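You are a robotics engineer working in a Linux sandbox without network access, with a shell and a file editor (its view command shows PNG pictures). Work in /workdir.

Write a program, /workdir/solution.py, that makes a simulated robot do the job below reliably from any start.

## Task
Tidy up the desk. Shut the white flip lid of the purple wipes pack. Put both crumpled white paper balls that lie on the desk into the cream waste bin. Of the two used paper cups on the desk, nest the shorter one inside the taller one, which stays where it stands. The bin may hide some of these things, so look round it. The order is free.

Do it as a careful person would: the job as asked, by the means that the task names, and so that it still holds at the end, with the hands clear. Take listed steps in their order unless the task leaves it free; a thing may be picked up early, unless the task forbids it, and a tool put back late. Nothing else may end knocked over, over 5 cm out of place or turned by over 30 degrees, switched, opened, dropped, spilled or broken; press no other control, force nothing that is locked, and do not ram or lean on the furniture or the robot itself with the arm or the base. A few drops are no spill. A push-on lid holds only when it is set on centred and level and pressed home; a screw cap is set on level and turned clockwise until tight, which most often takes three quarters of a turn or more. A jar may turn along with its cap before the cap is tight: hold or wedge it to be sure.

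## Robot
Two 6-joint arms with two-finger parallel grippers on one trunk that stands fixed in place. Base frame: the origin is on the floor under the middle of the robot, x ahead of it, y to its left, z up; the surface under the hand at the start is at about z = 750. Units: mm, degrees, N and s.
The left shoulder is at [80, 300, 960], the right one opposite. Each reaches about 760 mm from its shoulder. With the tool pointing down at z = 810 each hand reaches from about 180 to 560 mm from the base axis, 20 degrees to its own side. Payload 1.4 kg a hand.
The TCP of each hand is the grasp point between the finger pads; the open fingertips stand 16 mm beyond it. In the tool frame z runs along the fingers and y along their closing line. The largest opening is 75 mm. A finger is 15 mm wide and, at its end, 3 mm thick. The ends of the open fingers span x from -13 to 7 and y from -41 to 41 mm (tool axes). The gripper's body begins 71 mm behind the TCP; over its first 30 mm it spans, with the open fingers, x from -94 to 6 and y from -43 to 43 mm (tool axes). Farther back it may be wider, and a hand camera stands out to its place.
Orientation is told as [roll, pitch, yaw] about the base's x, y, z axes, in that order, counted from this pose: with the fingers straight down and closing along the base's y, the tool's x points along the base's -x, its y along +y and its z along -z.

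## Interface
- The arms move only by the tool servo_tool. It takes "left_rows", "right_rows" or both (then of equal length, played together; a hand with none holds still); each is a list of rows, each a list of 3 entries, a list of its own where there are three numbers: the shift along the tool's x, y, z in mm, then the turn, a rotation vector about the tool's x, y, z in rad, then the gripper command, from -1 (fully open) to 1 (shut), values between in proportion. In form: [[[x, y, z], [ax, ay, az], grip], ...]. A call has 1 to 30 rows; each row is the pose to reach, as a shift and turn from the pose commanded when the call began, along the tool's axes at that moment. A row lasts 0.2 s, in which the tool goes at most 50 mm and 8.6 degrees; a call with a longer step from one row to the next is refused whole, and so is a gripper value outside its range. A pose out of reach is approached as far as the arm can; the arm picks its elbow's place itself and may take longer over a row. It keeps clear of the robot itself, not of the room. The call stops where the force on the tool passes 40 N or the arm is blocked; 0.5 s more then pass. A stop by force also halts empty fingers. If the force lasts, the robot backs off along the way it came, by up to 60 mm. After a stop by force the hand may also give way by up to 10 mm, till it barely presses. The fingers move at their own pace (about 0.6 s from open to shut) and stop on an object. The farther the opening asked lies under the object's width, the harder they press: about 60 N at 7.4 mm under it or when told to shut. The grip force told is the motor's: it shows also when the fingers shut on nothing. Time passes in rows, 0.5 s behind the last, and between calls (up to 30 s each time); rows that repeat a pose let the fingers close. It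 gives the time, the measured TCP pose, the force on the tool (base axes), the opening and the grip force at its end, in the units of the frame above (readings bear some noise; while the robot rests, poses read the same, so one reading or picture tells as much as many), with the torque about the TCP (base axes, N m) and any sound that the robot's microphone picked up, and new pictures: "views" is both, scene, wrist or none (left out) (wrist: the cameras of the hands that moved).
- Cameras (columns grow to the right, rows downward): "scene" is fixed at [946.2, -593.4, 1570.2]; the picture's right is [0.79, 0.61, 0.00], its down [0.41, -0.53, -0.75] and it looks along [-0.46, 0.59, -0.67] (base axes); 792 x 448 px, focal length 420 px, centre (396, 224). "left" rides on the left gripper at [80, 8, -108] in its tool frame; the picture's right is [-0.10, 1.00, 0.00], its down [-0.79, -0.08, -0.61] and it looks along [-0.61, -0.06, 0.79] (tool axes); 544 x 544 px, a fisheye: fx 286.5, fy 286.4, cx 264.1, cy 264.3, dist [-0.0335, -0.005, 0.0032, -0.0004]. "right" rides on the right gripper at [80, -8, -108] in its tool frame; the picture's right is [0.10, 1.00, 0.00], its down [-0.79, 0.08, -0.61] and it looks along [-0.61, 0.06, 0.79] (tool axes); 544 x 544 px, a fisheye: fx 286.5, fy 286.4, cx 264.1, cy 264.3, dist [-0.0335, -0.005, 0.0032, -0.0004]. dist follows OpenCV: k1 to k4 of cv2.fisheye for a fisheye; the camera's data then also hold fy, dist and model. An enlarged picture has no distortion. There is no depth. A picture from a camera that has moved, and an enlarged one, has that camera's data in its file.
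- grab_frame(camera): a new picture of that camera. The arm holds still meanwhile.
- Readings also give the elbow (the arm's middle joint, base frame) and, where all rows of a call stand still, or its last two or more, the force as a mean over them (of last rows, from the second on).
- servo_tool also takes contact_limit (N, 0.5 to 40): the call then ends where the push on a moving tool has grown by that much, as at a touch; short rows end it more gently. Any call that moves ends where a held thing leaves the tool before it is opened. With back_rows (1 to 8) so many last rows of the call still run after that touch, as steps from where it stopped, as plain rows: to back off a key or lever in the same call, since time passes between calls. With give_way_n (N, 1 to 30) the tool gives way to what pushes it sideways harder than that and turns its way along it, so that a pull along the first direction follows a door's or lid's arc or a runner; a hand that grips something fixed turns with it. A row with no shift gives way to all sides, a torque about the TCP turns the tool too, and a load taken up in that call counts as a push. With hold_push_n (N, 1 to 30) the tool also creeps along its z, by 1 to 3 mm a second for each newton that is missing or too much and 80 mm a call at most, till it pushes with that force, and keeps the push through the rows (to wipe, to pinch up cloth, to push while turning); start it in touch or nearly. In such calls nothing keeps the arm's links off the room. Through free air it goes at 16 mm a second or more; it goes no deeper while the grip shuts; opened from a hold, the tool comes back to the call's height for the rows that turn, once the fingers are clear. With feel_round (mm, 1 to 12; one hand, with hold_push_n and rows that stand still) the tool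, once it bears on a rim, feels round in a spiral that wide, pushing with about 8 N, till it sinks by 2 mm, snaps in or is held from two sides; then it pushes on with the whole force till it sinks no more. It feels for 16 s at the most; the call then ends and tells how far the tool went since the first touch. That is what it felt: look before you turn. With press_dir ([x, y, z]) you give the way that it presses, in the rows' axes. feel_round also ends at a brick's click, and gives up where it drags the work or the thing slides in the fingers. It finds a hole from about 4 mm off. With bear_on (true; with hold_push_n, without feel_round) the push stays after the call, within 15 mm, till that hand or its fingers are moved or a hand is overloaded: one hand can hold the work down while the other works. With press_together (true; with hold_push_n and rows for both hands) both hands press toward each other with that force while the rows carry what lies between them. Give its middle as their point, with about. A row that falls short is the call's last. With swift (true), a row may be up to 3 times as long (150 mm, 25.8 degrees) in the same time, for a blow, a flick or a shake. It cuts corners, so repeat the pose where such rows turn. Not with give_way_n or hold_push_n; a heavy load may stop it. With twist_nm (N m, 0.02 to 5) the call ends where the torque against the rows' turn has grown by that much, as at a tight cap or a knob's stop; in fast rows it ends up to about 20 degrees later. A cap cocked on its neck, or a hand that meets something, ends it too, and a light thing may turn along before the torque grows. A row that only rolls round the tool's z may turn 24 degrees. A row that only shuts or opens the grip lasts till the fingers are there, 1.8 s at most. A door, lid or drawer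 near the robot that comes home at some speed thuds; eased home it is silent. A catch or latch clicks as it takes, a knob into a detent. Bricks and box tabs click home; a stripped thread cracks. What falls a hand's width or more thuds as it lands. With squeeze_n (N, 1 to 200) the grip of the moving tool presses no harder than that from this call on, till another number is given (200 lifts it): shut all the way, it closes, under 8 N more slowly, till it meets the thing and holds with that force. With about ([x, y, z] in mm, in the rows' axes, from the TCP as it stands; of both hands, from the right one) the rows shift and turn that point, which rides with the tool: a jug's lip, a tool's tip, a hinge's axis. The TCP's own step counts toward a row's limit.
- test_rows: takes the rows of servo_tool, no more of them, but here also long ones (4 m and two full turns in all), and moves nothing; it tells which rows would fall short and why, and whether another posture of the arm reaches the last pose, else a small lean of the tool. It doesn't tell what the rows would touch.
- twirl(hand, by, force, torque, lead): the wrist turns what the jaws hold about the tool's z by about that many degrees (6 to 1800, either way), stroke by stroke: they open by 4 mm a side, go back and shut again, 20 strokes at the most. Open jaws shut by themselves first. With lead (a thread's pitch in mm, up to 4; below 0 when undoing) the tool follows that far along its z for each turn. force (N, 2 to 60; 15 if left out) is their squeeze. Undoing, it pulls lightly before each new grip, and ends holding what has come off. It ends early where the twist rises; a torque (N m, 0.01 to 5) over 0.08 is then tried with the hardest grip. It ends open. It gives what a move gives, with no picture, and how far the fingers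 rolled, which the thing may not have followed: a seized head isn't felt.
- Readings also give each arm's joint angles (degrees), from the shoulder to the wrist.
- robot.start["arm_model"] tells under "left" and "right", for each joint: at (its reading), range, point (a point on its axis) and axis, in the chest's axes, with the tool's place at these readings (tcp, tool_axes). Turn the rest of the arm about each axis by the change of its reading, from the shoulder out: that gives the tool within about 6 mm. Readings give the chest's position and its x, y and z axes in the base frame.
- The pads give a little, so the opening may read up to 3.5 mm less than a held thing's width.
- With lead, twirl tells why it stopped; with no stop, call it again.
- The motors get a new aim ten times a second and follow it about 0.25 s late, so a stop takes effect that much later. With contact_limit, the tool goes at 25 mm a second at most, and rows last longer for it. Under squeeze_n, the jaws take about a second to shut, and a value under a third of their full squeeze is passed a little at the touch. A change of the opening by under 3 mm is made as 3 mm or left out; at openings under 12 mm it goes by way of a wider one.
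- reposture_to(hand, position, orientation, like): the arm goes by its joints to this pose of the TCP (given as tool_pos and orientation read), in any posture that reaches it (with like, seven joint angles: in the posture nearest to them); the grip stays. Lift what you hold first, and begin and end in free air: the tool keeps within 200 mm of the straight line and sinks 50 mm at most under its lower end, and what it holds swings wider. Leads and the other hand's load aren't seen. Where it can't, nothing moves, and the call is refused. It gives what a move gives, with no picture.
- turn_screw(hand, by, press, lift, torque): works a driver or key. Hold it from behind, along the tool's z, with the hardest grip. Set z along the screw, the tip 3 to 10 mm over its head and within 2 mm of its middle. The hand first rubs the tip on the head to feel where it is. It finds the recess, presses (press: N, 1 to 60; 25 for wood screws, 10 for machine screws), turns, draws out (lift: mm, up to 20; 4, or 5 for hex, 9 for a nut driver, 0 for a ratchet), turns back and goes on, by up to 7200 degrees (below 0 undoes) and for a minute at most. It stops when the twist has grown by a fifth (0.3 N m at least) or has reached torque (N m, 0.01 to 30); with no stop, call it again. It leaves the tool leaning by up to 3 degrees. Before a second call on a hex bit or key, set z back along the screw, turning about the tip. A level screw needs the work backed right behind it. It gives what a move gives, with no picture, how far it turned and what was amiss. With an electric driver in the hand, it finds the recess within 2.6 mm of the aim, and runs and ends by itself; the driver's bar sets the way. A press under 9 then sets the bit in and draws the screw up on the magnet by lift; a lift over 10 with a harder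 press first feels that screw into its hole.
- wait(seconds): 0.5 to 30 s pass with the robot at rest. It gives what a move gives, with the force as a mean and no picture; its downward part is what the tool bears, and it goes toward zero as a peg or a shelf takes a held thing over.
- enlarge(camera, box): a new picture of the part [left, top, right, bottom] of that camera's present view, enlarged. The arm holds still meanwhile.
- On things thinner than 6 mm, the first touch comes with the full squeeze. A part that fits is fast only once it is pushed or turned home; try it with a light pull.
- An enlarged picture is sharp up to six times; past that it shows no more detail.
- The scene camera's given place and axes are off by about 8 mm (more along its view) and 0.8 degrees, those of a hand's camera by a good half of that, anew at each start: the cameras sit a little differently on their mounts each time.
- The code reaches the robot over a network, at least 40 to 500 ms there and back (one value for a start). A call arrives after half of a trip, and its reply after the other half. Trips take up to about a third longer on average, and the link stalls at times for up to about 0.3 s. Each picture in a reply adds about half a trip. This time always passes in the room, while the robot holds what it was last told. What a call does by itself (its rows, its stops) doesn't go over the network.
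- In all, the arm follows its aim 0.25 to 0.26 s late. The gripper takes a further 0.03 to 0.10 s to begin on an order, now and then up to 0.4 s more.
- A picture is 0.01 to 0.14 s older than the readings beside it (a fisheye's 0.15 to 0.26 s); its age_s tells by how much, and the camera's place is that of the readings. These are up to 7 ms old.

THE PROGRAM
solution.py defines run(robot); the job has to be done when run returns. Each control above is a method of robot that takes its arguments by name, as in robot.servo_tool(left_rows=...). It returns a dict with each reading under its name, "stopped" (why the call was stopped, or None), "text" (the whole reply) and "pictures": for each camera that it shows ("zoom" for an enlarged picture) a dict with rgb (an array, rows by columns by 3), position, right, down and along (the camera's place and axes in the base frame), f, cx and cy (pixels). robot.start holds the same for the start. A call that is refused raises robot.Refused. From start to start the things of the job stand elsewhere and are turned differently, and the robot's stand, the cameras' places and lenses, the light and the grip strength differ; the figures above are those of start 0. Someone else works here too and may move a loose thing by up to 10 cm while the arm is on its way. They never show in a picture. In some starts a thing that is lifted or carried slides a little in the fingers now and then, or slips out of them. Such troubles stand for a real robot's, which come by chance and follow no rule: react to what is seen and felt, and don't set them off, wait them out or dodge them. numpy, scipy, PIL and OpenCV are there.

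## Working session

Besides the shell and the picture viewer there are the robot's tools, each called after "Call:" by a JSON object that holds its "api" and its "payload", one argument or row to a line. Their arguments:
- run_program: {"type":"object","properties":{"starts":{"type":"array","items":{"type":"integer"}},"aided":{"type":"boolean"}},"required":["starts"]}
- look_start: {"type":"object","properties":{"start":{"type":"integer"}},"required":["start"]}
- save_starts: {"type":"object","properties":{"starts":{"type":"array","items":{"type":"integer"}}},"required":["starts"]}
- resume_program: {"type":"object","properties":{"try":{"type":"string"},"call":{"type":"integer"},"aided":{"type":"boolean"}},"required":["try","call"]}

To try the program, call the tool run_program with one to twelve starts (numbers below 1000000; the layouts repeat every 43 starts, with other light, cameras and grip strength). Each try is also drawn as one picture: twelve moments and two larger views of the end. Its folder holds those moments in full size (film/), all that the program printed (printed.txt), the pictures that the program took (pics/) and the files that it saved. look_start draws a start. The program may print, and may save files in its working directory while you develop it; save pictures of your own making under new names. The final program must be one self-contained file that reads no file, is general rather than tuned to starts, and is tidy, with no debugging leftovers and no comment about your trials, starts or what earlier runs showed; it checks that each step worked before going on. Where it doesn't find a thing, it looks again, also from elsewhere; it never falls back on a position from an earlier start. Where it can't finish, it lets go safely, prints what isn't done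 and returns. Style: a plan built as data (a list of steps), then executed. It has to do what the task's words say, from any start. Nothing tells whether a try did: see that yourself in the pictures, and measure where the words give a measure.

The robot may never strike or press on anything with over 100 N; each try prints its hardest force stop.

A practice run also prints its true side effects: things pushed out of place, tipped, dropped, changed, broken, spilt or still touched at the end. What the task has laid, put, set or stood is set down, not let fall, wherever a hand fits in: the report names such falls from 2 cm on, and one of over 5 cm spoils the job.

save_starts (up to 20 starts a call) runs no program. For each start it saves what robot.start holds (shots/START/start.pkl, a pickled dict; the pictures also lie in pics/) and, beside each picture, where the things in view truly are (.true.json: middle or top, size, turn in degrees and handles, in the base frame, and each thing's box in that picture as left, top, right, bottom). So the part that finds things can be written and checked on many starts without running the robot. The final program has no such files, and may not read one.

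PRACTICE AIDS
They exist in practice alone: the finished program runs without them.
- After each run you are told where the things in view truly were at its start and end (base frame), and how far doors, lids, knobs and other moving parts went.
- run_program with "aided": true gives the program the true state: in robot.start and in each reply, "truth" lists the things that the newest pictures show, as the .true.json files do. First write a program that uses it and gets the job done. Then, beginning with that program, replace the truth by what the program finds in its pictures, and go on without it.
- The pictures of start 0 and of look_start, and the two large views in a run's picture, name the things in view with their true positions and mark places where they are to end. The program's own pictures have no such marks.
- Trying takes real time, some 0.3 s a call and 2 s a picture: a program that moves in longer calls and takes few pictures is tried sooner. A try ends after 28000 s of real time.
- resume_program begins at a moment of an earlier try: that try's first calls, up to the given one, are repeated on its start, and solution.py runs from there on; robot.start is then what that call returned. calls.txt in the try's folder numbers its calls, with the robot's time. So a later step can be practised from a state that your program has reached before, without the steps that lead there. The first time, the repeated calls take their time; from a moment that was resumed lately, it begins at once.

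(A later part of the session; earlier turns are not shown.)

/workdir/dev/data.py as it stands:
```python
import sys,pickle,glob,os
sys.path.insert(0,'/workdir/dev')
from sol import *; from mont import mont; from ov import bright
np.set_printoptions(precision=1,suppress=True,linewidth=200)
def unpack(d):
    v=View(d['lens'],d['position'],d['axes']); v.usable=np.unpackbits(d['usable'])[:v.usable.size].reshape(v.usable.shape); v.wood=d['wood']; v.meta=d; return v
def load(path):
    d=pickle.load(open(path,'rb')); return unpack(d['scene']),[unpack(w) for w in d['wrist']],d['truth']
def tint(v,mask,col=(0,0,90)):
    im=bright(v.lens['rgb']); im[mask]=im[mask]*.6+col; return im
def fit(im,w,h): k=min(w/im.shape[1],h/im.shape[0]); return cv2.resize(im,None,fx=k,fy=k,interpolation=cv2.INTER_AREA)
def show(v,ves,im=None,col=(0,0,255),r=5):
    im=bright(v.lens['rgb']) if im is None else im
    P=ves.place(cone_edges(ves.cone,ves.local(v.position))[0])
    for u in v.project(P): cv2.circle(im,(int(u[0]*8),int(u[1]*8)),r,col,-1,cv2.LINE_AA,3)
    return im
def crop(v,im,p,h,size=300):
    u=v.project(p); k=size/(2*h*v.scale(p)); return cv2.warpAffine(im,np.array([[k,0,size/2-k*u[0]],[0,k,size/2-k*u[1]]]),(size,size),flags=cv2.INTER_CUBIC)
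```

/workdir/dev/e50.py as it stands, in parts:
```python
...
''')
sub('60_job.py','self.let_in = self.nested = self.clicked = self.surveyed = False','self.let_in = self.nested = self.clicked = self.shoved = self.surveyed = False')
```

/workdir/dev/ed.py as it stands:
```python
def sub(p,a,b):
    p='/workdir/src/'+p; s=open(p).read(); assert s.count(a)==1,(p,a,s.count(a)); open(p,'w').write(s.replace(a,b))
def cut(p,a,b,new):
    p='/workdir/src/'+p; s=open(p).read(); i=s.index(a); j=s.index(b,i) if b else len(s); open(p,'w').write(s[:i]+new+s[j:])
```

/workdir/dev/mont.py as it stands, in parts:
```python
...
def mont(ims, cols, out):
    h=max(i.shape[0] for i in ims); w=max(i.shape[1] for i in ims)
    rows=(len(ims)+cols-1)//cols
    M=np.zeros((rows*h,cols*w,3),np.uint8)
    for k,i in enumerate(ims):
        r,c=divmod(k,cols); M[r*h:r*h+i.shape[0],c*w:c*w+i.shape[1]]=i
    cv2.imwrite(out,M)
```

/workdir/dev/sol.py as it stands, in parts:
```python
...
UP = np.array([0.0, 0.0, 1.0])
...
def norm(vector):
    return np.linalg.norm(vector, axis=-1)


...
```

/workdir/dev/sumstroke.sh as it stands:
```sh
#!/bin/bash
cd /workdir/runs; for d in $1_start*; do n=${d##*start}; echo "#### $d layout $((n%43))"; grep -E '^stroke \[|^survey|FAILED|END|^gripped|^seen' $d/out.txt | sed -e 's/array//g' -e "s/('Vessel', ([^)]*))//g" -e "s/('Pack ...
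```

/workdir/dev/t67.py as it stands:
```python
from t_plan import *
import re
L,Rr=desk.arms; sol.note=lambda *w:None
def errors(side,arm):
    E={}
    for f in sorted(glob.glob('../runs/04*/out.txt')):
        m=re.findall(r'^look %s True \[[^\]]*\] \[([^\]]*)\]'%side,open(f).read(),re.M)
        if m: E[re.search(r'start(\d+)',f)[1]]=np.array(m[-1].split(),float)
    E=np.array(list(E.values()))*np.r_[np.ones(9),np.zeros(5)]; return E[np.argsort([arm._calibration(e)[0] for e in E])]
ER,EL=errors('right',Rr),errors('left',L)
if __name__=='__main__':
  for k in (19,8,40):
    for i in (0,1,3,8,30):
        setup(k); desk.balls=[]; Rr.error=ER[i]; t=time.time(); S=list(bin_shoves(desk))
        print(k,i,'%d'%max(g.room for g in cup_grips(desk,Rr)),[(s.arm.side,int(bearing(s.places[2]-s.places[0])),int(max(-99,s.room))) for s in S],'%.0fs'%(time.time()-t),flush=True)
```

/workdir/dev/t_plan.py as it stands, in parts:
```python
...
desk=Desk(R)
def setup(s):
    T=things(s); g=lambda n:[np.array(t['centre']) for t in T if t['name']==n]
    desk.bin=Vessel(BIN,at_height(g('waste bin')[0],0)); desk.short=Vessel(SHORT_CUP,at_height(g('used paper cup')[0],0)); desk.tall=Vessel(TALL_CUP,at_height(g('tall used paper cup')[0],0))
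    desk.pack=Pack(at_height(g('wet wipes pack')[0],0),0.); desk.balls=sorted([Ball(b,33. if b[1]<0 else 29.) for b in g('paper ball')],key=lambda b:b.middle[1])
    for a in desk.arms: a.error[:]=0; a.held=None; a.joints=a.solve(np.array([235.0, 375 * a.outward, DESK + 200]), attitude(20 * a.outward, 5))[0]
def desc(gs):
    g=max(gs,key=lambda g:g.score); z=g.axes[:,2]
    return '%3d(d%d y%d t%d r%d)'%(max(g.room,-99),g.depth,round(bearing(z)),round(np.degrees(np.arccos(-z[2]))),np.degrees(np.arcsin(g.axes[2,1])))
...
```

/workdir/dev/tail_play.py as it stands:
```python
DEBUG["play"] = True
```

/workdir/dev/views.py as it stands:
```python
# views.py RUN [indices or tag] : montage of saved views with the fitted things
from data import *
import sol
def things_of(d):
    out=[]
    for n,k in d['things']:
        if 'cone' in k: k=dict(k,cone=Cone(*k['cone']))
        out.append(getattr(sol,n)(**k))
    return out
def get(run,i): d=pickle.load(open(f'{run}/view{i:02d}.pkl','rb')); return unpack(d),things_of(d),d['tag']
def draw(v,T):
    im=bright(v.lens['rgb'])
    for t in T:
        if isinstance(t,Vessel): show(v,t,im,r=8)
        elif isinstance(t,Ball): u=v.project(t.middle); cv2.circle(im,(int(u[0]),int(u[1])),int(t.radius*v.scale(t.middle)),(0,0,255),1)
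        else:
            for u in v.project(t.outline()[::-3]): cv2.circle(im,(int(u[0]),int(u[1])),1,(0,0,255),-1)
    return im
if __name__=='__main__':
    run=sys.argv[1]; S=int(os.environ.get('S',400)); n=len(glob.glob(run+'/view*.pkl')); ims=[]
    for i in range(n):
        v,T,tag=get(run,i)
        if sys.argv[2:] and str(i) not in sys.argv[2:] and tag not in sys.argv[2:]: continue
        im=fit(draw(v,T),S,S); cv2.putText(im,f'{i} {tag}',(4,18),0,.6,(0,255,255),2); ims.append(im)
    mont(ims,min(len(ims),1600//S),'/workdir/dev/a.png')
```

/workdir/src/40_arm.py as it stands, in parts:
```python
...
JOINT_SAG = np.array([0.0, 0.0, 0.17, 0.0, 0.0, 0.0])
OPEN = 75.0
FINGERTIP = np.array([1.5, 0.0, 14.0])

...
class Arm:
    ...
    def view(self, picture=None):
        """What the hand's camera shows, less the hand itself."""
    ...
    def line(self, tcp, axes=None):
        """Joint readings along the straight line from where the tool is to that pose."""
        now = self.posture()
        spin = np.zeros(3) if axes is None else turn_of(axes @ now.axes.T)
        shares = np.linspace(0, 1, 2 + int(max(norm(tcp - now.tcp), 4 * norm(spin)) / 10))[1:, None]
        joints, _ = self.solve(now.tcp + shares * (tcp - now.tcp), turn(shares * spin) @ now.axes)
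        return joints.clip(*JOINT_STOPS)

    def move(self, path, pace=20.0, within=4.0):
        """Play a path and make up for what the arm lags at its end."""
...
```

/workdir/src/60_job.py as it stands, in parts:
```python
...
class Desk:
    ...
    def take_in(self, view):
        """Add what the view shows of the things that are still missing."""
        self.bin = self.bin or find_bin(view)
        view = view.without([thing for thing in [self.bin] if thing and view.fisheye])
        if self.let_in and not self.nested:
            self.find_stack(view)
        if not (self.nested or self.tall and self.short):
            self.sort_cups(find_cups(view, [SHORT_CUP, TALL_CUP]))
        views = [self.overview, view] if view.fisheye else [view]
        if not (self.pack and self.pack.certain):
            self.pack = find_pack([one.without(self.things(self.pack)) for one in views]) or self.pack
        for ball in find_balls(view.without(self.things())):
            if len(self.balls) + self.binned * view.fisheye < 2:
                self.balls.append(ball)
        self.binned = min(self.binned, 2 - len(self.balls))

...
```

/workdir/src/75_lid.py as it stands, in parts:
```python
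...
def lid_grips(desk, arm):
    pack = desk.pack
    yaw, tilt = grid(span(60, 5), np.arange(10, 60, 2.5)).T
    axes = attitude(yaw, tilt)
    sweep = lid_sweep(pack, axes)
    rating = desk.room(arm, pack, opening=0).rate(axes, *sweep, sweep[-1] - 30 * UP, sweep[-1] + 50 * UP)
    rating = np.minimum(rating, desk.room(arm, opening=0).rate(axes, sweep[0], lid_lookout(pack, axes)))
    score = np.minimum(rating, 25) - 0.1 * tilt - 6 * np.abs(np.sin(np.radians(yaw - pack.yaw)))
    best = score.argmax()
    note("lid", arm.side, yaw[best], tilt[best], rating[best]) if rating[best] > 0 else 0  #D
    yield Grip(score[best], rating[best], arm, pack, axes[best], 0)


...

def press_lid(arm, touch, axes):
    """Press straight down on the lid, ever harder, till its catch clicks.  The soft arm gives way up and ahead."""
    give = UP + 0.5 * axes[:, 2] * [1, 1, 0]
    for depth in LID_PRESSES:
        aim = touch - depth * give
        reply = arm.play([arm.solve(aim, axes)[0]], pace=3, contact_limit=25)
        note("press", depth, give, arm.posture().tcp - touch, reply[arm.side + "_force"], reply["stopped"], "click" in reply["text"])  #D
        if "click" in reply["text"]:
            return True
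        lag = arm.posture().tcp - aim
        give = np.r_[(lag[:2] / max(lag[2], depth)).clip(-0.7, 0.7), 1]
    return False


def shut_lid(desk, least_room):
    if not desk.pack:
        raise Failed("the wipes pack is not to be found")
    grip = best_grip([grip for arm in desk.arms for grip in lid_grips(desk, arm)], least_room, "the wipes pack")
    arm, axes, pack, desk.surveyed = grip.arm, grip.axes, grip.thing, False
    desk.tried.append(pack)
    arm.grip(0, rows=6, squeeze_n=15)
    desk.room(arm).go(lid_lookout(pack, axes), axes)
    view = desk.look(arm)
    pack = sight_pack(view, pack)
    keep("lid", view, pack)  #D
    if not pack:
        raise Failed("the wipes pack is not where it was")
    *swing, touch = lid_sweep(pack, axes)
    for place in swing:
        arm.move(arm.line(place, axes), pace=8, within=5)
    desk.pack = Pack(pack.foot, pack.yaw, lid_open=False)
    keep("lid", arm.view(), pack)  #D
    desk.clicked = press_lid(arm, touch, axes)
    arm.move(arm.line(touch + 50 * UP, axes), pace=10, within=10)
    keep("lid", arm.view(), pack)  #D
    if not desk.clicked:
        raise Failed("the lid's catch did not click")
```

```bash
cd /workdir; grep -n -B8 -A2 reposture runs/060_start121007/calls.txt | tail -24; cd dev; cat > t79.py <<'EOF'
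from views import *
run='../runs/060_start166017'; ims=[]
for i in (0,11,31,33):
    v,T,tag=get(run,i); p=np.array([912.,-224.5,770]); im=draw(v,T)
    ims.append(crop(v,im,p,110,380))
    print(i,[(b.middle,b.radius) for b in T if isinstance(b,Ball)])
mont(ims,4,'a.png')
EOF
python3 t79.py
```

```text
1:1 1.3 s reposture_to
2-2 4.3 s servo_tool
3:3 5.3 s reposture_to
4-4 8.3 s servo_tool
5-5 8.5 s enlarge
--
91-91 168.6 s servo_tool
92-92 170.3 s servo_tool
93-93 170.6 s grab_frame
94-94 172.5 s servo_tool
95-95 176.1 s servo_tool
96-96 177.8 s servo_tool
97-97 180.7 s servo_tool
98-98 183.0 s servo_tool
99:99 184.0 s reposture_to
100-100 190.4 s servo_tool
101-101 190.6 s enlarge
0 [(array([529.8, 136.6, 769.8]), 30.0), (array([ 750.8, -359.9,  772.4]), np.float64(33.834394587345756))]
11 [(array([ 750.3, -360.9,  771.8]), np.float64(32.86609748526162))]
31 [(array([ 750.3, -360.9,  771.8]), np.float64(32.86609748526162))]
33 [(array([ 708.6, -368.5,  772.4]), np.float64(33.71733206057531)), (array([ 912.3, -224.8,  769.8]), 30.0)]
```

View /workdir/dev/a.png

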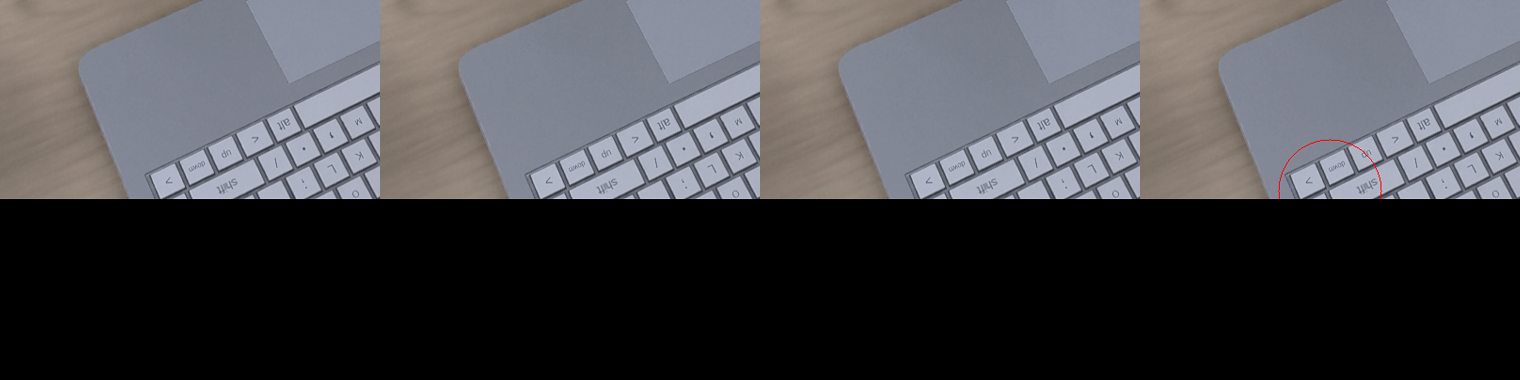

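```bash
cd /workdir; cat > solution.py <<'EOF'
import numpy as np
from PIL import Image
def run(robot):
    s = robot.start
    print(s["left_tool_pos"], s["left_joint angles"], s["left_force"], s["stopped"], s["text"][:60])
    z = robot.enlarge(camera="scene", box=[400, 120, 600, 280])
    Image.fromarray(z["pictures"]["zoom"]["rgb"]).save("z.png")
    for i in range(2):
        s = robot.wait(seconds=1)
        print(s["left_tool_pos"], s["left_joint angles"], s["left_force"])
EOF
```

```text
(no output)
```

Call:
{"api": "resume_program", "payload": {
  "try": "060_start121007",
  "call": 97
}}

```text
start 121007: the program ran to its end; ended at 185 s after 3 calls; force stops 0; side effects: none; picture: runs/061_start121007/film.png
truly, at the start (base frame, mm): wipes lid middle [710.0, 254.0, 845.0], turned to 100.0 degrees (shut 0.0, open 150.0); paper ball middle [772.0, -248.0, 773.0]; waste bin middle [559.0, -8.0, 878.0], turned 169.0 degrees; paper ball middle [537.0, 255.0, 768.0]; used paper cup middle [507.0, -274.0, 799.0], turned 91.0 degrees; tall used paper cup middle [766.0, -95.0, 808.0], turned -85.0 degrees; discarded note middle [523.0, -25.0, 754.0], its own corners [[548.0, 22.0, 754.0], [475.0, 0.0, 754.0], [498.0, -73.0, 754.0], [571.0, -50.0, 754.0]], 100% lying open; wet wipe middle [710.0, 220.0, 799.0], its own corners [[642.0, 182.0, 798.0], [643.0, 253.0, 802.0], [778.0, 253.0, 802.0], [777.0, 182.0, 798.0]], 36% lying open; wet wipes pack middle [710.0, 220.0, 781.0], turned -90.0 degrees; charging plug middle [715.0, -419.0, 754.0], turned 90.0 degrees; binned tissue middle [575.0, -6.0, 765.0], its own corners [[617.0, 28.0, 795.0], [537.0, 82.0, 760.0], [548.0, -44.0, 786.0], [615.0, -82.0, 754.0]], 71% lying open
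truly, at the end (base frame, mm): wipes lid middle [710.0, 219.0, 816.0], turned to -0.0 degrees (shut 0.0, open 150.0); paper ball middle [542.0, 10.0, 778.0]; waste bin middle [559.0, -8.0, 878.0], turned 169.0 degrees; paper ball middle [587.0, 57.0, 775.0]; used paper cup middle [507.0, -274.0, 799.0], turned 91.0 degrees; tall used paper cup middle [766.0, -95.0, 808.0], turned -85.0 degrees; wet wipe middle [710.0, 220.0, 799.0], its own corners [[642.0, 182.0, 798.0], [643.0, 253.0, 802.0], [778.0, 253.0, 802.0], [777.0, 182.0, 798.0]], 36% lying open; wet wipes pack middle [710.0, 220.0, 781.0], turned -90.0 degrees; earbud case lid middle [914.0, 230.0, 771.0], turned to -0.0 degrees (shut 0.0, open 105.0); binned tissue middle [575.0, -10.0, 763.0], its own corners [[622.0, 22.0, 795.0], [544.0, 84.0, 766.0], [535.0, -45.0, 794.0], [616.0, -81.0, 754.0]], 76% lying open; click pad middle [868.0, 24.0, 766.0], slid to -0.0 (shut 0.0, open 1.0); discarded note middle [522.0, -25.0, 754.0], its own corners [[547.0, 23.0, 754.0], [475.0, 0.0, 754.0], [498.0, -73.0, 754.0], [570.0, -50.0, 754.0]], 100% lying open; space key middle [919.0, 25.0, 766.0], slid to -0.0 (shut 0.0, open 1.0); laptop middle [933.0, 18.0, 759.0], turned -89.0 degrees; laptop lid middle [1092.0, 20.0, 865.0], turned to 115.5 degrees (shut 0.0, open 115.0)
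truly, parts that move: wipes lid turns from 0 (shut) to 150 (open) degrees: 100 at the start, -0 to 100 on the way, -0 at the end; earbud case lid turns from 0 (shut) to 105 (open) degrees: -0 at the start, -0 to -0 on the way, -0 at the end; click pad slides from 0 (shut) to 1 (open) mm: -0 at the start, -0 to -0 on the way, -0 at the end; space key slides from 0 (shut) to 1 (open) mm: -0 at the start, -0 to -0 on the way, -0 at the end; laptop lid turns from 0 (shut) to 115 (open) degrees: 115.5 at the start, 115.5 to 115.5 on the way, 115.5 at the end
[705.8, 198.6, 832.0] [9.0, 75.6, 0.0, 24.5, 38.4, 90.4, 0.0] [3.1, 0.8, -1.6] None time: 180.7
left_tool_pos: [705.8, 198.6, 832.0]
left_orient
[710.8, 198.4, 840.8] [9.0, 75.2, 0.0, 24.3, 37.5, 90.3, 0.0] [9.5, -1.7, -0.5]
[710.8, 198.4, 840.9] [9.0, 75.2, 0.0, 24.3, 37.5, 90.3, 0.0] [9.5, -1.9, -1.8]
```

Call:
{"api": "resume_program", "payload": {
  "try": "060_start121007",
  "call": 96
}}

```text
start 121007: the program ran to its end; ended at 182 s after 3 calls; force stops 0; side effects: wipes lid is still touched; picture: runs/062_start121007/film.png
truly, at the start (base frame, mm): wipes lid middle [710.0, 254.0, 845.0], turned to 100.0 degrees (shut 0.0, open 150.0); paper ball middle [772.0, -248.0, 773.0]; waste bin middle [559.0, -8.0, 878.0], turned 169.0 degrees; paper ball middle [537.0, 255.0, 768.0]; used paper cup middle [507.0, -274.0, 799.0], turned 91.0 degrees; tall used paper cup middle [766.0, -95.0, 808.0], turned -85.0 degrees; discarded note middle [523.0, -25.0, 754.0], its own corners [[548.0, 22.0, 754.0], [475.0, 0.0, 754.0], [498.0, -73.0, 754.0], [571.0, -50.0, 754.0]], 100% lying open; wet wipe middle [710.0, 220.0, 799.0], its own corners [[642.0, 182.0, 798.0], [643.0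, 253.0, 802.0], [778.0, 253.0, 802.0], [777.0, 182.0, 798.0]], 36% lying open; wet wipes pack middle [710.0, 220.0, 781.0], turned -90.0 degrees; charging plug middle [715.0, -419.0, 754.0], turned 90.0 degrees; binned tissue middle [575.0, -6.0, 765.0], its own corners [[617.0, 28.0, 795.0], [537.0, 82.0, 760.0], [548.0, -44.0, 786.0], [615.0, -82.0, 754.0]], 71% lying open
truly, at the end (base frame, mm): wipes lid middle [710.0, 219.0, 816.0], turned to -0.0 degrees (shut 0.0, open 150.0); paper ball middle [542.0, 10.0, 778.0]; waste bin middle [559.0, -8.0, 878.0], turned 169.0 degrees; paper ball middle [587.0, 57.0, 775.0]; used paper cup middle [507.0, -274.0, 799.0], turned 91.0 degrees; tall used paper cup middle [766.0, -95.0, 808.0], turned -85.0 degrees; wet wipe middle [710.0, 220.0, 799.0], its own corners [[642.0, 182.0, 798.0], [643.0, 253.0, 802.0], [778.0, 253.0, 802.0], [777.0, 182.0, 798.0]], 36% lying open; wet wipes pack middle [710.0, 220.0, 781.0], turned -90.0 degrees; earbud case lid middle [914.0, 230.0, 771.0], turned to -0.0 degrees (shut 0.0, open 105.0); click pad middle [868.0, 24.0, 766.0], slid to -0.0 (shut 0.0, open 1.0); binned tissue middle [575.0, -10.0, 763.0], its own corners [[622.0, 22.0, 795.0], [544.0, 84.0, 766.0], [535.0, -45.0, 794.0], [616.0, -81.0, 754.0]], 76% lying open; space key middle [919.0, 25.0, 766.0], slid to -0.0 (shut 0.0, open 1.0); laptop middle [933.0, 18.0, 759.0], turned -89.0 degrees; discarded note middle [522.0, -25.0, 754.0], its own corners [[547.0, 23.0, 754.0], [475.0, 0.0, 754.0], [498.0, -73.0, 754.0], [570.0, -50.0, 754.0]], 100% lying open; laptop lid middle [1092.0, 20.0, 865.0], turned to 115.5 degrees (shut 0.0, open 115.0)
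truly, parts that move: wipes lid turns from 0 (shut) to 150 (open) degrees: 100 at the start, -0 to 100 on the way, -0 at the end; earbud case lid turns from 0 (shut) to 105 (open) degrees: -0 at the start, -0 to -0 on the way, -0 at the end; click pad slides from 0 (shut) to 1 (open) mm: -0 at the start, -0 to -0 on the way, -0 at the end; space key slides from 0 (shut) to 1 (open) mm: -0 at the start, -0 to -0 on the way, -0 at the end; laptop lid turns from 0 (shut) to 115 (open) degrees: 115.5 at the start, 115.5 to 115.5 on the way, 115.5 at the end
[722.7, 193.8, 815.7] [9.3, 67.2, 0.0, 51.7, 8.5, 90.7, 0.2] [5.7, 0.6, 2.1] None time: 177.8
left_tool_pos: [722.7, 193.8, 815.7]
left_orient
[722.6, 193.7, 815.7] [9.3, 67.2, 0.0, 51.8, 8.5, 90.7, 0.2] [5.8, -0.3, 2.8]
[722.6, 193.6, 815.7] [9.3, 67.2, 0.0, 51.8, 8.5, 90.7, 0.2] [5.9, -0.6, 2.3]
```

```bash
cd /workdir/dev; python3 - <<'EOF'
from ed import *
sub('75_lid.py','sweep[-1] - 30 * UP, sweep[-1] + 50 * UP)','sweep[-1] - 30 * UP, off_lid(sweep[-1], axes))')
sub('75_lid.py','arm.move(arm.line(touch + 50 * UP, axes), pace=10, within=10)','arm.move(arm.line(off_lid(touch, axes), axes), pace=10, within=10)')
sub('75_lid.py','def press_lid(','''def off_lid(touch, axes):
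    return touch + 30 * (UP - axes[..., 2])


def press_lid(''')
sub('60_job.py','''            if len(self.balls) + self.binned * view.fisheye < 2:
''','''            in_reach = any(norm((ball.middle - arm.base)[:2]) < REACH for arm in self.arms)
            if in_reach and len(self.balls) + self.binned * view.fisheye < 2:
''')
sub('40_arm.py','OPEN = 75.0\n','REACH, OPEN = 770.0, 75.0\n')
EOF
cd ..; bash dev/build.sh dev/tail_play.py; cd dev; python3 - <<'EOF'
from t67 import *
for k in (5,10,0,9,37,24):
    out=[]
    for i in (0,1,4,-1):
        setup(k); Rr.error=ER[i].copy(); L.error=EL[i].copy()
        g=max((g for a in desk.arms for g in lid_grips(desk,a)),key=lambda g:g.score); out.append(desc([g]))
    print(k,*out)
EOF
```

```text
5  20(d0 y-30 t55 r0)  20(d0 y-30 t55 r0)  23(d0 y-30 t52 r0)  25(d0 y-30 t50 r0)
10  20(d0 y-30 t55 r0)  20(d0 y-30 t55 r0)  23(d0 y-30 t52 r0)  25(d0 y-30 t50 r0)
0  23(d0 y-10 t40 r0)  23(d0 y-10 t40 r0)  23(d0 y-10 t38 r0)  23(d0 y-10 t35 r0)
9  26(d0 y-35 t57 r0)  26(d0 y-35 t55 r0)  25(d0 y-35 t52 r0)  24(d0 y-30 t48 r0)
37  26(d0 y-35 t57 r0)  26(d0 y-35 t57 r0)  26(d0 y-35 t55 r0)  25(d0 y-30 t50 r0)
24  22(d0 y-5 t30 r0)  22(d0 y-5 t30 r0)  22(d0 y-5 t28 r0)  22(d0 y-5 t25 r0)
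```

Call:
{"api": "run_program", "payload": {
  "starts": [221022,230028,239016,248004,257019,266038,275018,284007]
}}

```text
start 221022: the program ran to its end; ended at 222 s after 149 calls; force stops 0; side effects: none; picture: runs/063_start221022/film.png
truly, at the start (base frame, mm): wipes lid middle [660.0, 204.0, 845.0], turned to 100.0 degrees (shut 0.0, open 150.0); paper ball middle [722.0, -298.0, 773.0]; waste bin middle [441.0, -36.0, 878.0], turned -97.0 degrees; paper ball middle [487.0, 205.0, 768.0]; used paper cup middle [460.0, -260.0, 799.0], turned -123.0 degrees; tall used paper cup middle [681.0, -212.0, 808.0], turned -33.0 degrees; wet wipe middle [660.0, 170.0, 799.0], its own corners [[592.0, 132.0, 798.0], [593.0, 203.0, 802.0], [728.0, 203.0, 802.0], [727.0, 132.0, 798.0]], 36% lying open; wet wipes pack middle [660.0, 170.0, 781.0], turned -90.0 degrees; charging plug middle [665.0, -469.0, 754.0], turned 90.0 degrees
truly, at the end (base frame, mm): wipes lid middle [663.0, 168.0, 816.0], turned to -0.0 degrees (shut 0.0, open 150.0); waste bin middle [441.0, -36.0, 878.0], turned -97.0 degrees; used paper cup middle [681.0, -212.0, 848.0], turned -153.0 degrees; tall used paper cup middle [681.0, -212.0, 808.0], turned -33.0 degrees
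truly, parts that move: wipes lid turns from 0 (shut) to 150 (open) degrees: 100 at the start, -0 to 100 on the way, -0 at the end; small notebook cover turns from 0 (shut) to 175 (open) degrees: -0 at the start, -0 to -0 on the way, -0 at the end; earbud case lid turns from 0 (shut) to 105 (open) degrees: -0 at the start, -0 to -0 on the way, -0 at the end; down arrow key slides from 0 (shut) to 1 (open) mm: -0 at the start, -0 to -0 on the way, -0 at the end; up arrow key slides from 0 (shut) to 1 (open) mm: -0 at the start, -0 to -0 on the way, -0 at the end; ctrl key slides from 0 (shut) to 1 (open) mm: -0 at the start, -0 to -0 on the way, -0 at the end; fn key slides from 0 (shut) to 1 (open) mm: -0 at the start, -0 to -0 on the way, -0 at the end; click pad slides from 0 (shut) to 1 (open) mm: -0 at the start, -0 to -0 on the way, -0 at the end
The desk is tidy.

start 230028: the program ran to its end; ended at 237 s after 136 calls; force stops 0; side effects: none; picture: runs/063_start230028/film.png
truly, at the start (base frame, mm): wipes lid middle [660.0, 154.0, 845.0], turned to 100.0 degrees (shut 0.0, open 150.0); paper ball middle [722.0, -348.0, 773.0]; waste bin middle [480.0, -100.0, 878.0], turned -90.0 degrees; paper ball middle [487.0, 155.0, 768.0]; used paper cup middle [578.0, -449.0, 799.0], turned 34.0 degrees; tall used paper cup middle [621.0, -275.0, 808.0], turned -95.0 degrees; wet wipe middle [660.0, 120.0, 799.0], its own corners [[592.0, 82.0, 798.0], [593.0, 153.0, 802.0], [728.0, 153.0, 802.0], [727.0, 82.0, 798.0]], 36% lying open; wet wipes pack middle [660.0, 120.0, 781.0], turned -90.0 degrees; charging plug middle [665.0, -519.0, 754.0], turned 90.0 degrees
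truly, at the end (base frame, mm): wipes lid middle [666.0, 116.0, 816.0], turned to -0.0 degrees (shut 0.0, open 150.0); paper ball middle [452.0, -161.0, 777.0]; waste bin middle [480.0, -100.0, 878.0], turned -90.0 degrees; used paper cup middle [619.0, -276.0, 848.0], turned 71.0 degrees; tall used paper cup middle [619.0, -276.0, 808.0], turned -99.0 degrees
truly, parts that move: wipes lid turns from 0 (shut) to 150 (open) degrees: 100 at the start, -0 to 100 on the way, -0 at the end; small notebook cover turns from 0 (shut) to 175 (open) degrees: -0 at the start, -0 to -0 on the way, -0 at the end; earbud case lid turns from 0 (shut) to 105 (open) degrees: -0 at the start, -0 to -0 on the way, -0 at the end; second shift key slides from 0 (shut) to 1 (open) mm: -0 at the start, -0 to -0 on the way, -0 at the end; click pad slides from 0 (shut) to 1 (open) mm: -0 at the start, -0 to -0 on the way, -0 at the end; enter key slides from 0 (shut) to 1 (open) mm: -0 at the start, -0 to -0 on the way, -0 at the end; shift key slides from 0 (shut) to 1 (open) mm: -0 at the start, -0 to -0 on the way, -0 at the end; space key slides from 0 (shut) to 1 (open) mm: -0 at the start, -0 to -0 on the way, -0 at the end
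Could not put the other paper ball into the bin this time: there is too little room at a paper ball.
The desk is tidy.

start 239016: the program ran to its end; ended at 233 s after 138 calls; force stops 0; side effects: none; picture: runs/063_start239016/film.png
truly, at the start (base frame, mm): wipes lid middle [660.0, 154.0, 845.0], turned to 100.0 degrees (shut 0.0, open 150.0); paper ball middle [722.0, -348.0, 773.0]; waste bin middle [513.0, -130.0, 878.0], turned 8.0 degrees; paper ball middle [487.0, 155.0, 768.0]; used paper cup middle [612.0, -410.0, 799.0], turned 22.0 degrees; tall used paper cup middle [720.0, -250.0, 808.0], turned -90.0 degrees; binned tissue middle [498.0, -137.0, 765.0], its own corners [[470.0, -183.0, 795.0], [563.0, -208.0, 760.0], [512.0, -92.0, 786.0], [437.0, -78.0, 754.0]], 72% lying open; wet wipe middle [660.0, 120.0, 799.0], its own corners [[592.0, 82.0, 798.0], [593.0, 153.0, 802.0], [728.0, 153.0, 802.0], [727.0, 82.0, 798.0]], 36% lying open; wet wipes pack middle [660.0, 120.0, 781.0], turned -90.0 degrees; charging plug middle [665.0, -519.0, 754.0], turned 90.0 degrees
truly, at the end (base frame, mm): wipes lid middle [664.0, 117.0, 816.0], turned to -0.0 degrees (shut 0.0, open 150.0); paper ball middle [542.0, -186.0, 779.0]; waste bin middle [513.0, -130.0, 878.0], turned 8.0 degrees; used paper cup middle [716.0, -253.0, 843.0], turned 56.0 degrees; tall used paper cup middle [716.0, -253.0, 808.0], turned -101.0 degrees; binned tissue middle [504.0, -139.0, 761.0], its own corners [[474.0, -182.0, 796.0], [563.0, -208.0, 763.0], [529.0, -90.0, 794.0], [438.0, -76.0, 754.0]], 77% lying open
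truly, parts that move: wipes lid turns from 0 (shut) to 150 (open) degrees: 100 at the start, -0 to 100 on the way, -0 at the end; small notebook cover turns from 0 (shut) to 175 (open) degrees: -0 at the start, -0 to -0 on the way, -0 at the end; earbud case lid turns from 0 (shut) to 105 (open) degrees: -0 at the start, -0 to -0 on the way, -0 at the end; forward arrow key slides from 0 (shut) to 1 (open) mm: -0 at the start, -0 to -0 on the way, -0 at the end; down arrow key slides from 0 (shut) to 1 (open) mm: -0 at the start, -0 to -0 on the way, -0 at the end; click pad slides from 0 (shut) to 1 (open) mm: -0 at the start, -0 to -0 on the way, -0 at the end; enter key slides from 0 (shut) to 1 (open) mm: -0 at the start, -0 to -0 on the way, -0 at the end; shift key slides from 0 (shut) to 1 (open) mm: -0 at the start, -0 to -0 on the way, -0 at the end
Could not put the other paper ball into the bin this time: there is too little room at a paper ball.
The desk is tidy.

start 248004: the program ran to its end; ended at 213 s after 138 calls; force stops 0; side effects: none; picture: runs/063_start248004/film.png
truly, at the start (base frame, mm): wipes lid middle [660.0, 204.0, 845.0], turned to 100.0 degrees (shut 0.0, open 150.0); paper ball middle [722.0, -298.0, 773.0]; waste bin middle [443.0, -32.0, 878.0], turned -84.0 degrees; paper ball middle [487.0, 205.0, 768.0]; used paper cup middle [410.0, -358.0, 799.0], turned -84.0 degrees; tall used paper cup middle [672.0, -202.0, 808.0], turned 63.0 degrees; wet wipe middle [660.0, 170.0, 799.0], its own corners [[592.0, 132.0, 798.0], [593.0, 203.0, 802.0], [728.0, 203.0, 802.0], [727.0, 132.0, 798.0]], 36% lying open; wet wipes pack middle [660.0, 170.0, 781.0], turned -90.0 degrees
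truly, at the end (base frame, mm): wipes lid middle [661.0, 169.0, 816.0], turned to -0.0 degrees (shut 0.0, open 150.0); waste bin middle [443.0, -32.0, 878.0], turned -84.0 degrees; used paper cup middle [672.0, -202.0, 848.0], turned -106.0 degrees; tall used paper cup middle [672.0, -202.0, 808.0], turned 63.0 degrees
truly, parts that move: wipes lid turns from 0 (shut) to 150 (open) degrees: 100 at the start, -0 to 100 on the way, -0 at the end; small notebook cover turns from 0 (shut) to 175 (open) degrees: -0 at the start, -0 to -0 on the way, -0 at the end; forward arrow key slides from 0 (shut) to 1 (open) mm: -0 at the start, -0 to -0 on the way, -0 at the end; down arrow key slides from 0 (shut) to 1 (open) mm: -0 at the start, -0 to -0 on the way, -0 at the end; end key slides from 0 (shut) to 1 (open) mm: -0 at the start, -0 to -0 on the way, -0 at the end; up arrow key slides from 0 (shut) to 1 (open) mm: -0 at the start, -0 to -0 on the way, -0 at the end; back arrow key slides from 0 (shut) to 1 (open) mm: -0 at the start, -0 to -0 on the way, -0 at the end; earbud case lid turns from 0 (shut) to 105 (open) degrees: -0 at the start, -0 to -0 on the way, -0 at the end
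The desk is tidy.

start 257019: the program ran to its end; ended at 314 s after 162 calls; force stops 0; side effects: none; picture: runs/063_start257019/film.png
truly, at the start (base frame, mm): wipes lid middle [660.0, 154.0, 845.0], turned to 100.0 degrees (shut 0.0, open 150.0); paper ball middle [722.0, -348.0, 773.0]; waste bin middle [486.0, -162.0, 878.0], turned 51.0 degrees; paper ball middle [487.0, 155.0, 768.0]; used paper cup middle [445.0, -394.0, 799.0], turned -92.0 degrees; tall used paper cup middle [712.0, -169.0, 808.0], turned -94.0 degrees; wet wipe middle [660.0, 120.0, 799.0], its own corners [[592.0, 82.0, 798.0], [593.0, 153.0, 802.0], [728.0, 153.0, 802.0], [727.0, 82.0, 798.0]], 36% lying open; charging plug middle [665.0, -519.0, 754.0], turned 90.0 degrees; wet wipes pack middle [660.0, 120.0, 781.0], turned -90.0 degrees
truly, at the end (base frame, mm): wipes lid middle [666.0, 116.0, 816.0], turned to -0.0 degrees (shut 0.0, open 150.0); waste bin middle [466.0, -136.0, 878.0], turned 49.0 degrees; used paper cup middle [712.0, -169.0, 843.0], turned -71.0 degrees; tall used paper cup middle [712.0, -169.0, 808.0], turned -94.0 degrees
truly, parts that move: wipes lid turns from 0 (shut) to 150 (open) degrees: 100 at the start, -0 to 100 on the way, -0 at the end; small notebook cover turns from 0 (shut) to 175 (open) degrees: -0 at the start, -0 to -0 on the way, -0 at the end; earbud case lid turns from 0 (shut) to 105 (open) degrees: -0 at the start, -0 to -0 on the way, -0 at the end; ctrl key slides from 0 (shut) to 1 (open) mm: -0 at the start, -0 to -0 on the way, -0 at the end; forward arrow key slides from 0 (shut) to 1 (open) mm: -0 at the start, -0 to -0 on the way, -0 at the end; down arrow key slides from 0 (shut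) to 1 (open) mm: -0 at the start, -0 to -0 on the way, -0 at the end; end key slides from 0 (shut) to 1 (open) mm: -0 at the start, -0 to -0 on the way, -0 at the end; up arrow key slides from 0 (shut) to 1 (open) mm: -0 at the start, -0 to -0 on the way, -0 at the end
Could not nest the short cup in the tall one this time: there is too little room at the cups.
Could not nest the short cup in the tall one this time: there is too little room at the cups.
The desk is tidy.

start 266038: the program ran to its end; ended at 320 s after 175 calls; force stops 0; side effects: none; picture: runs/063_start266038/film.png
truly, at the start (base frame, mm): wipes lid middle [610.0, 154.0, 845.0], turned to 100.0 degrees (shut 0.0, open 150.0); paper ball middle [672.0, -348.0, 773.0]; waste bin middle [434.0, -145.0, 878.0], turned 90.0 degrees; paper ball middle [437.0, 155.0, 768.0]; used paper cup middle [433.0, -425.0, 799.0], turned 121.0 degrees; tall used paper cup middle [631.0, -146.0, 808.0], turned -38.0 degrees; binned tissue middle [439.0, -161.0, 765.0], its own corners [[481.0, -195.0, 795.0], [518.0, -106.0, 760.0], [397.0, -142.0, 785.0], [372.0, -214.0, 754.0]], 71% lying open; wet wipe middle [610.0, 120.0, 799.0], its own corners [[542.0, 82.0, 798.0], [543.0, 153.0, 802.0], [678.0, 153.0, 802.0], [677.0, 82.0, 798.0]], 36% lying open; charging plug middle [615.0, -519.0, 754.0], turned 90.0 degrees; wet wipes pack middle [610.0, 120.0, 781.0], turned -90.0 degrees; discarded note middle [410.0, -113.0, 754.0], its own corners [[461.0, -128.0, 754.0], [425.0, -62.0, 754.0], [358.0, -98.0, 754.0], [395.0, -165.0, 754.0]], 100% lying open; drinking bottle middle [805.0, -435.0, 845.0], turned -90.0 degrees; bottle cap middle [805.0, -437.0, 940.0], turned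 -90.0 degrees; small notebook cover middle [813.0, 283.0, 754.0], turned to -0.0 degrees (shut 0.0, open 175.0); small notebook middle [813.0, 283.0, 752.0], turned 39.0 degrees
truly, at the end (base frame, mm): wipes lid middle [612.0, 118.0, 816.0], turned to -0.0 degrees (shut 0.0, open 150.0); paper ball middle [364.0, -148.0, 785.0]; waste bin middle [417.0, -118.0, 878.0], turned 86.0 degrees; paper ball middle [380.0, -96.0, 773.0]; used paper cup middle [631.0, -146.0, 848.0], turned 178.0 degrees; tall used paper cup middle [631.0, -146.0, 808.0], turned -39.0 degrees; binned tissue middle [417.0, -130.0, 760.0], its own corners [[460.0, -170.0, 795.0], [501.0, -79.0, 757.0], [368.0, -108.0, 757.0], [350.0, -183.0, 756.0]], 75% lying open; discarded note middle [394.0, -84.0, 754.0], its own corners [[444.0, -102.0, 754.0], [412.0, -33.0, 754.0], [343.0, -65.0, 754.0], [375.0, -134.0, 754.0]], 100% lying open; charging plug middle [615.0, -519.0, 754.0], turned 90.0 degrees
truly, parts that move: wipes lid turns from 0 (shut) to 150 (open) degrees: 100 at the start, -0 to 100 on the way, -0 at the end; small notebook cover turns from 0 (shut) to 175 (open) degrees: -0 at the start, -0 to -0 on the way, -0 at the end; earbud case lid turns from 0 (shut) to 105 (open) degrees: -0 at the start, -0 to -0 on the way, -0 at the end; ctrl key slides from 0 (shut) to 1 (open) mm: -0 at the start, -0 to -0 on the way, -0 at the end; second shift key slides from 0 (shut) to 1 (open) mm: -0 at the start, -0 to -0 on the way, -0 at the end; back arrow key slides from 0 (shut) to 1 (open) mm: -0 at the start, -0 to -0 on the way, -0 at the end; second alt key slides from 0 (shut) to 1 (open) mm: -0 at the start, -0 to -0 on the way, -0 at the end; enter key slides from 0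 (shut) to 1 (open) mm: -0 at the start, -0 to -0 on the way, -0 at the end
Could not nest the short cup in the tall one this time: there is too little room at the cups.
Could not nest the short cup in the tall one this time: there is too little room at the cups.
The desk is tidy.

start 275018: the program ran to its end; ended at 223 s after 162 calls; force stops 0; side effects: none; picture: runs/063_start275018/film.png
truly, at the start (base frame, mm): wipes lid middle [660.0, 204.0, 845.0], turned to 100.0 degrees (shut 0.0, open 150.0); paper ball middle [722.0, -298.0, 773.0]; waste bin middle [576.0, -76.0, 878.0], turned -10.0 degrees; paper ball middle [487.0, 205.0, 768.0]; used paper cup middle [568.0, -321.0, 799.0], turned 47.0 degrees; tall used paper cup middle [833.0, -259.0, 808.0], turned -125.0 degrees; binned tissue middle [560.0, -78.0, 765.0], its own corners [[518.0, -113.0, 795.0], [599.0, -166.0, 760.0], [586.0, -40.0, 786.0], [519.0, -3.0, 754.0]], 71% lying open; wet wipe middle [660.0, 170.0, 799.0], its own corners [[592.0, 132.0, 798.0], [593.0, 203.0, 802.0], [728.0, 203.0, 802.0], [727.0, 132.0, 798.0]], 36% lying open; wet wipes pack middle [660.0, 170.0, 781.0], turned -90.0 degrees; charging plug middle [665.0, -469.0, 754.0], turned 90.0 degrees
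truly, at the end (base frame, mm): wipes lid middle [662.0, 169.0, 816.0], turned to -0.0 degrees (shut 0.0, open 150.0); paper ball middle [521.0, -76.0, 778.0]; waste bin middle [576.0, -76.0, 878.0], turned -10.0 degrees; used paper cup middle [833.0, -260.0, 842.0], turned 79.0 degrees; tall used paper cup middle [833.0, -260.0, 808.0], turned -123.0 degrees
truly, parts that move: wipes lid turns from 0 (shut) to 150 (open) degrees: 100 at the start, -0 to 100 on the way, -0 at the end; small notebook cover turns from 0 (shut) to 175 (open) degrees: -0 at the start, -0 to -0 on the way, -0 at the end; earbud case lid turns from 0 (shut) to 105 (open) degrees: -0 at the start, -0 to -0 on the way, -0 at the end; ctrl key slides from 0 (shut) to 1 (open) mm: -0 at the start, -0 to -0 on the way, -0 at the end; fn key slides from 0 (shut) to 1 (open) mm: -0 at the start, -0 to -0 on the way, -0 at the end; shift key slides from 0 (shut) to 1 (open) mm: -0 at the start, -0 to -0 on the way, -0 at the end; forward arrow key slides from 0 (shut) to 1 (open) mm: -0 at the start, -0 to -0 on the way, -0 at the end; down arrow key slides from 0 (shut) to 1 (open) mm: -0 at the start, -0 to -0 on the way, -0 at the end
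The desk is tidy.

start 284007: the program ran to its end; ended at 219 s after 149 calls; force stops 0; side effects: none; picture: runs/063_start284007/film.png
truly, at the start (base frame, mm): wipes lid middle [660.0, 204.0, 845.0], turned to 100.0 degrees (shut 0.0, open 150.0); paper ball middle [722.0, -298.0, 773.0]; waste bin middle [492.0, -70.0, 878.0], turned 107.0 degrees; paper ball middle [487.0, 205.0, 768.0]; used paper cup middle [553.0, -301.0, 799.0], turned 106.0 degrees; tall used paper cup middle [702.0, -198.0, 808.0], turned 86.0 degrees; wet wipe middle [660.0, 170.0, 799.0], its own corners [[592.0, 132.0, 798.0], [593.0, 203.0, 802.0], [728.0, 203.0, 802.0], [727.0, 132.0, 798.0]], 36% lying open; wet wipes pack middle [660.0, 170.0, 781.0], turned -90.0 degrees
truly, at the end (base frame, mm): wipes lid middle [664.0, 168.0, 816.0], turned to -0.0 degrees (shut 0.0, open 150.0); waste bin middle [492.0, -70.0, 878.0], turned 107.0 degrees; paper ball middle [439.0, -37.0, 780.0]; used paper cup middle [702.0, -198.0, 843.0], turned 132.0 degrees; tall used paper cup middle [702.0, -198.0, 808.0], turned 87.0 degrees
truly, parts that move: wipes lid turns from 0 (shut) to 150 (open) degrees: 100 at the start, -0 to 100 on the way, -0 at the end; small notebook cover turns from 0 (shut) to 175 (open) degrees: -0 at the start, -0 to -0 on the way, -0 at the end; earbud case lid turns from 0 (shut) to 105 (open) degrees: -0 at the start, -0 to -0 on the way, -0 at the end; forward arrow key slides from 0 (shut) to 1 (open) mm: -0 at the start, -0 to -0 on the way, -0 at the end; down arrow key slides from 0 (shut) to 1 (open) mm: -0 at the start, -0 to -0 on the way, -0 at the end; end key slides from 0 (shut) to 1 (open) mm: -0 at the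 start, -0 to -0 on the way, -0 at the end; up arrow key slides from 0 (shut) to 1 (open) mm: -0 at the start, -0 to -0 on the way, -0 at the end; second shift key slides from 0 (shut) to 1 (open) mm: -0 at the start, -0 to -0 on the way, -0 at the end
The desk is tidy.
```

```bash
cd /workdir; dev/sumstroke.sh 063; grep -H FAILED runs/063*/out.txt | grep -v "too little room" | cut -c1-200
```

```text
#### 063_start221022 layout 2
END [] 22.92 229
#### 063_start230028 layout 21
END [] 20.44 210
#### 063_start239016 layout 22
END [] 19.72 219
#### 063_start248004 layout 23
END [] 22.42 222
#### 063_start257019 layout 8
survey [] 
stroke [[ 572. -259.5 810.5]
survey [] 
survey [] 
END [] 47.11 238
#### 063_start266038 layout 40
survey [] 
stroke [[ 513.6 -257.6 811.8]
survey [] 
survey [] 
END [] 55.63 236
#### 063_start275018 layout 33
END [] 24.57 246
#### 063_start284007 layout 35
END [] 24.29 240
```

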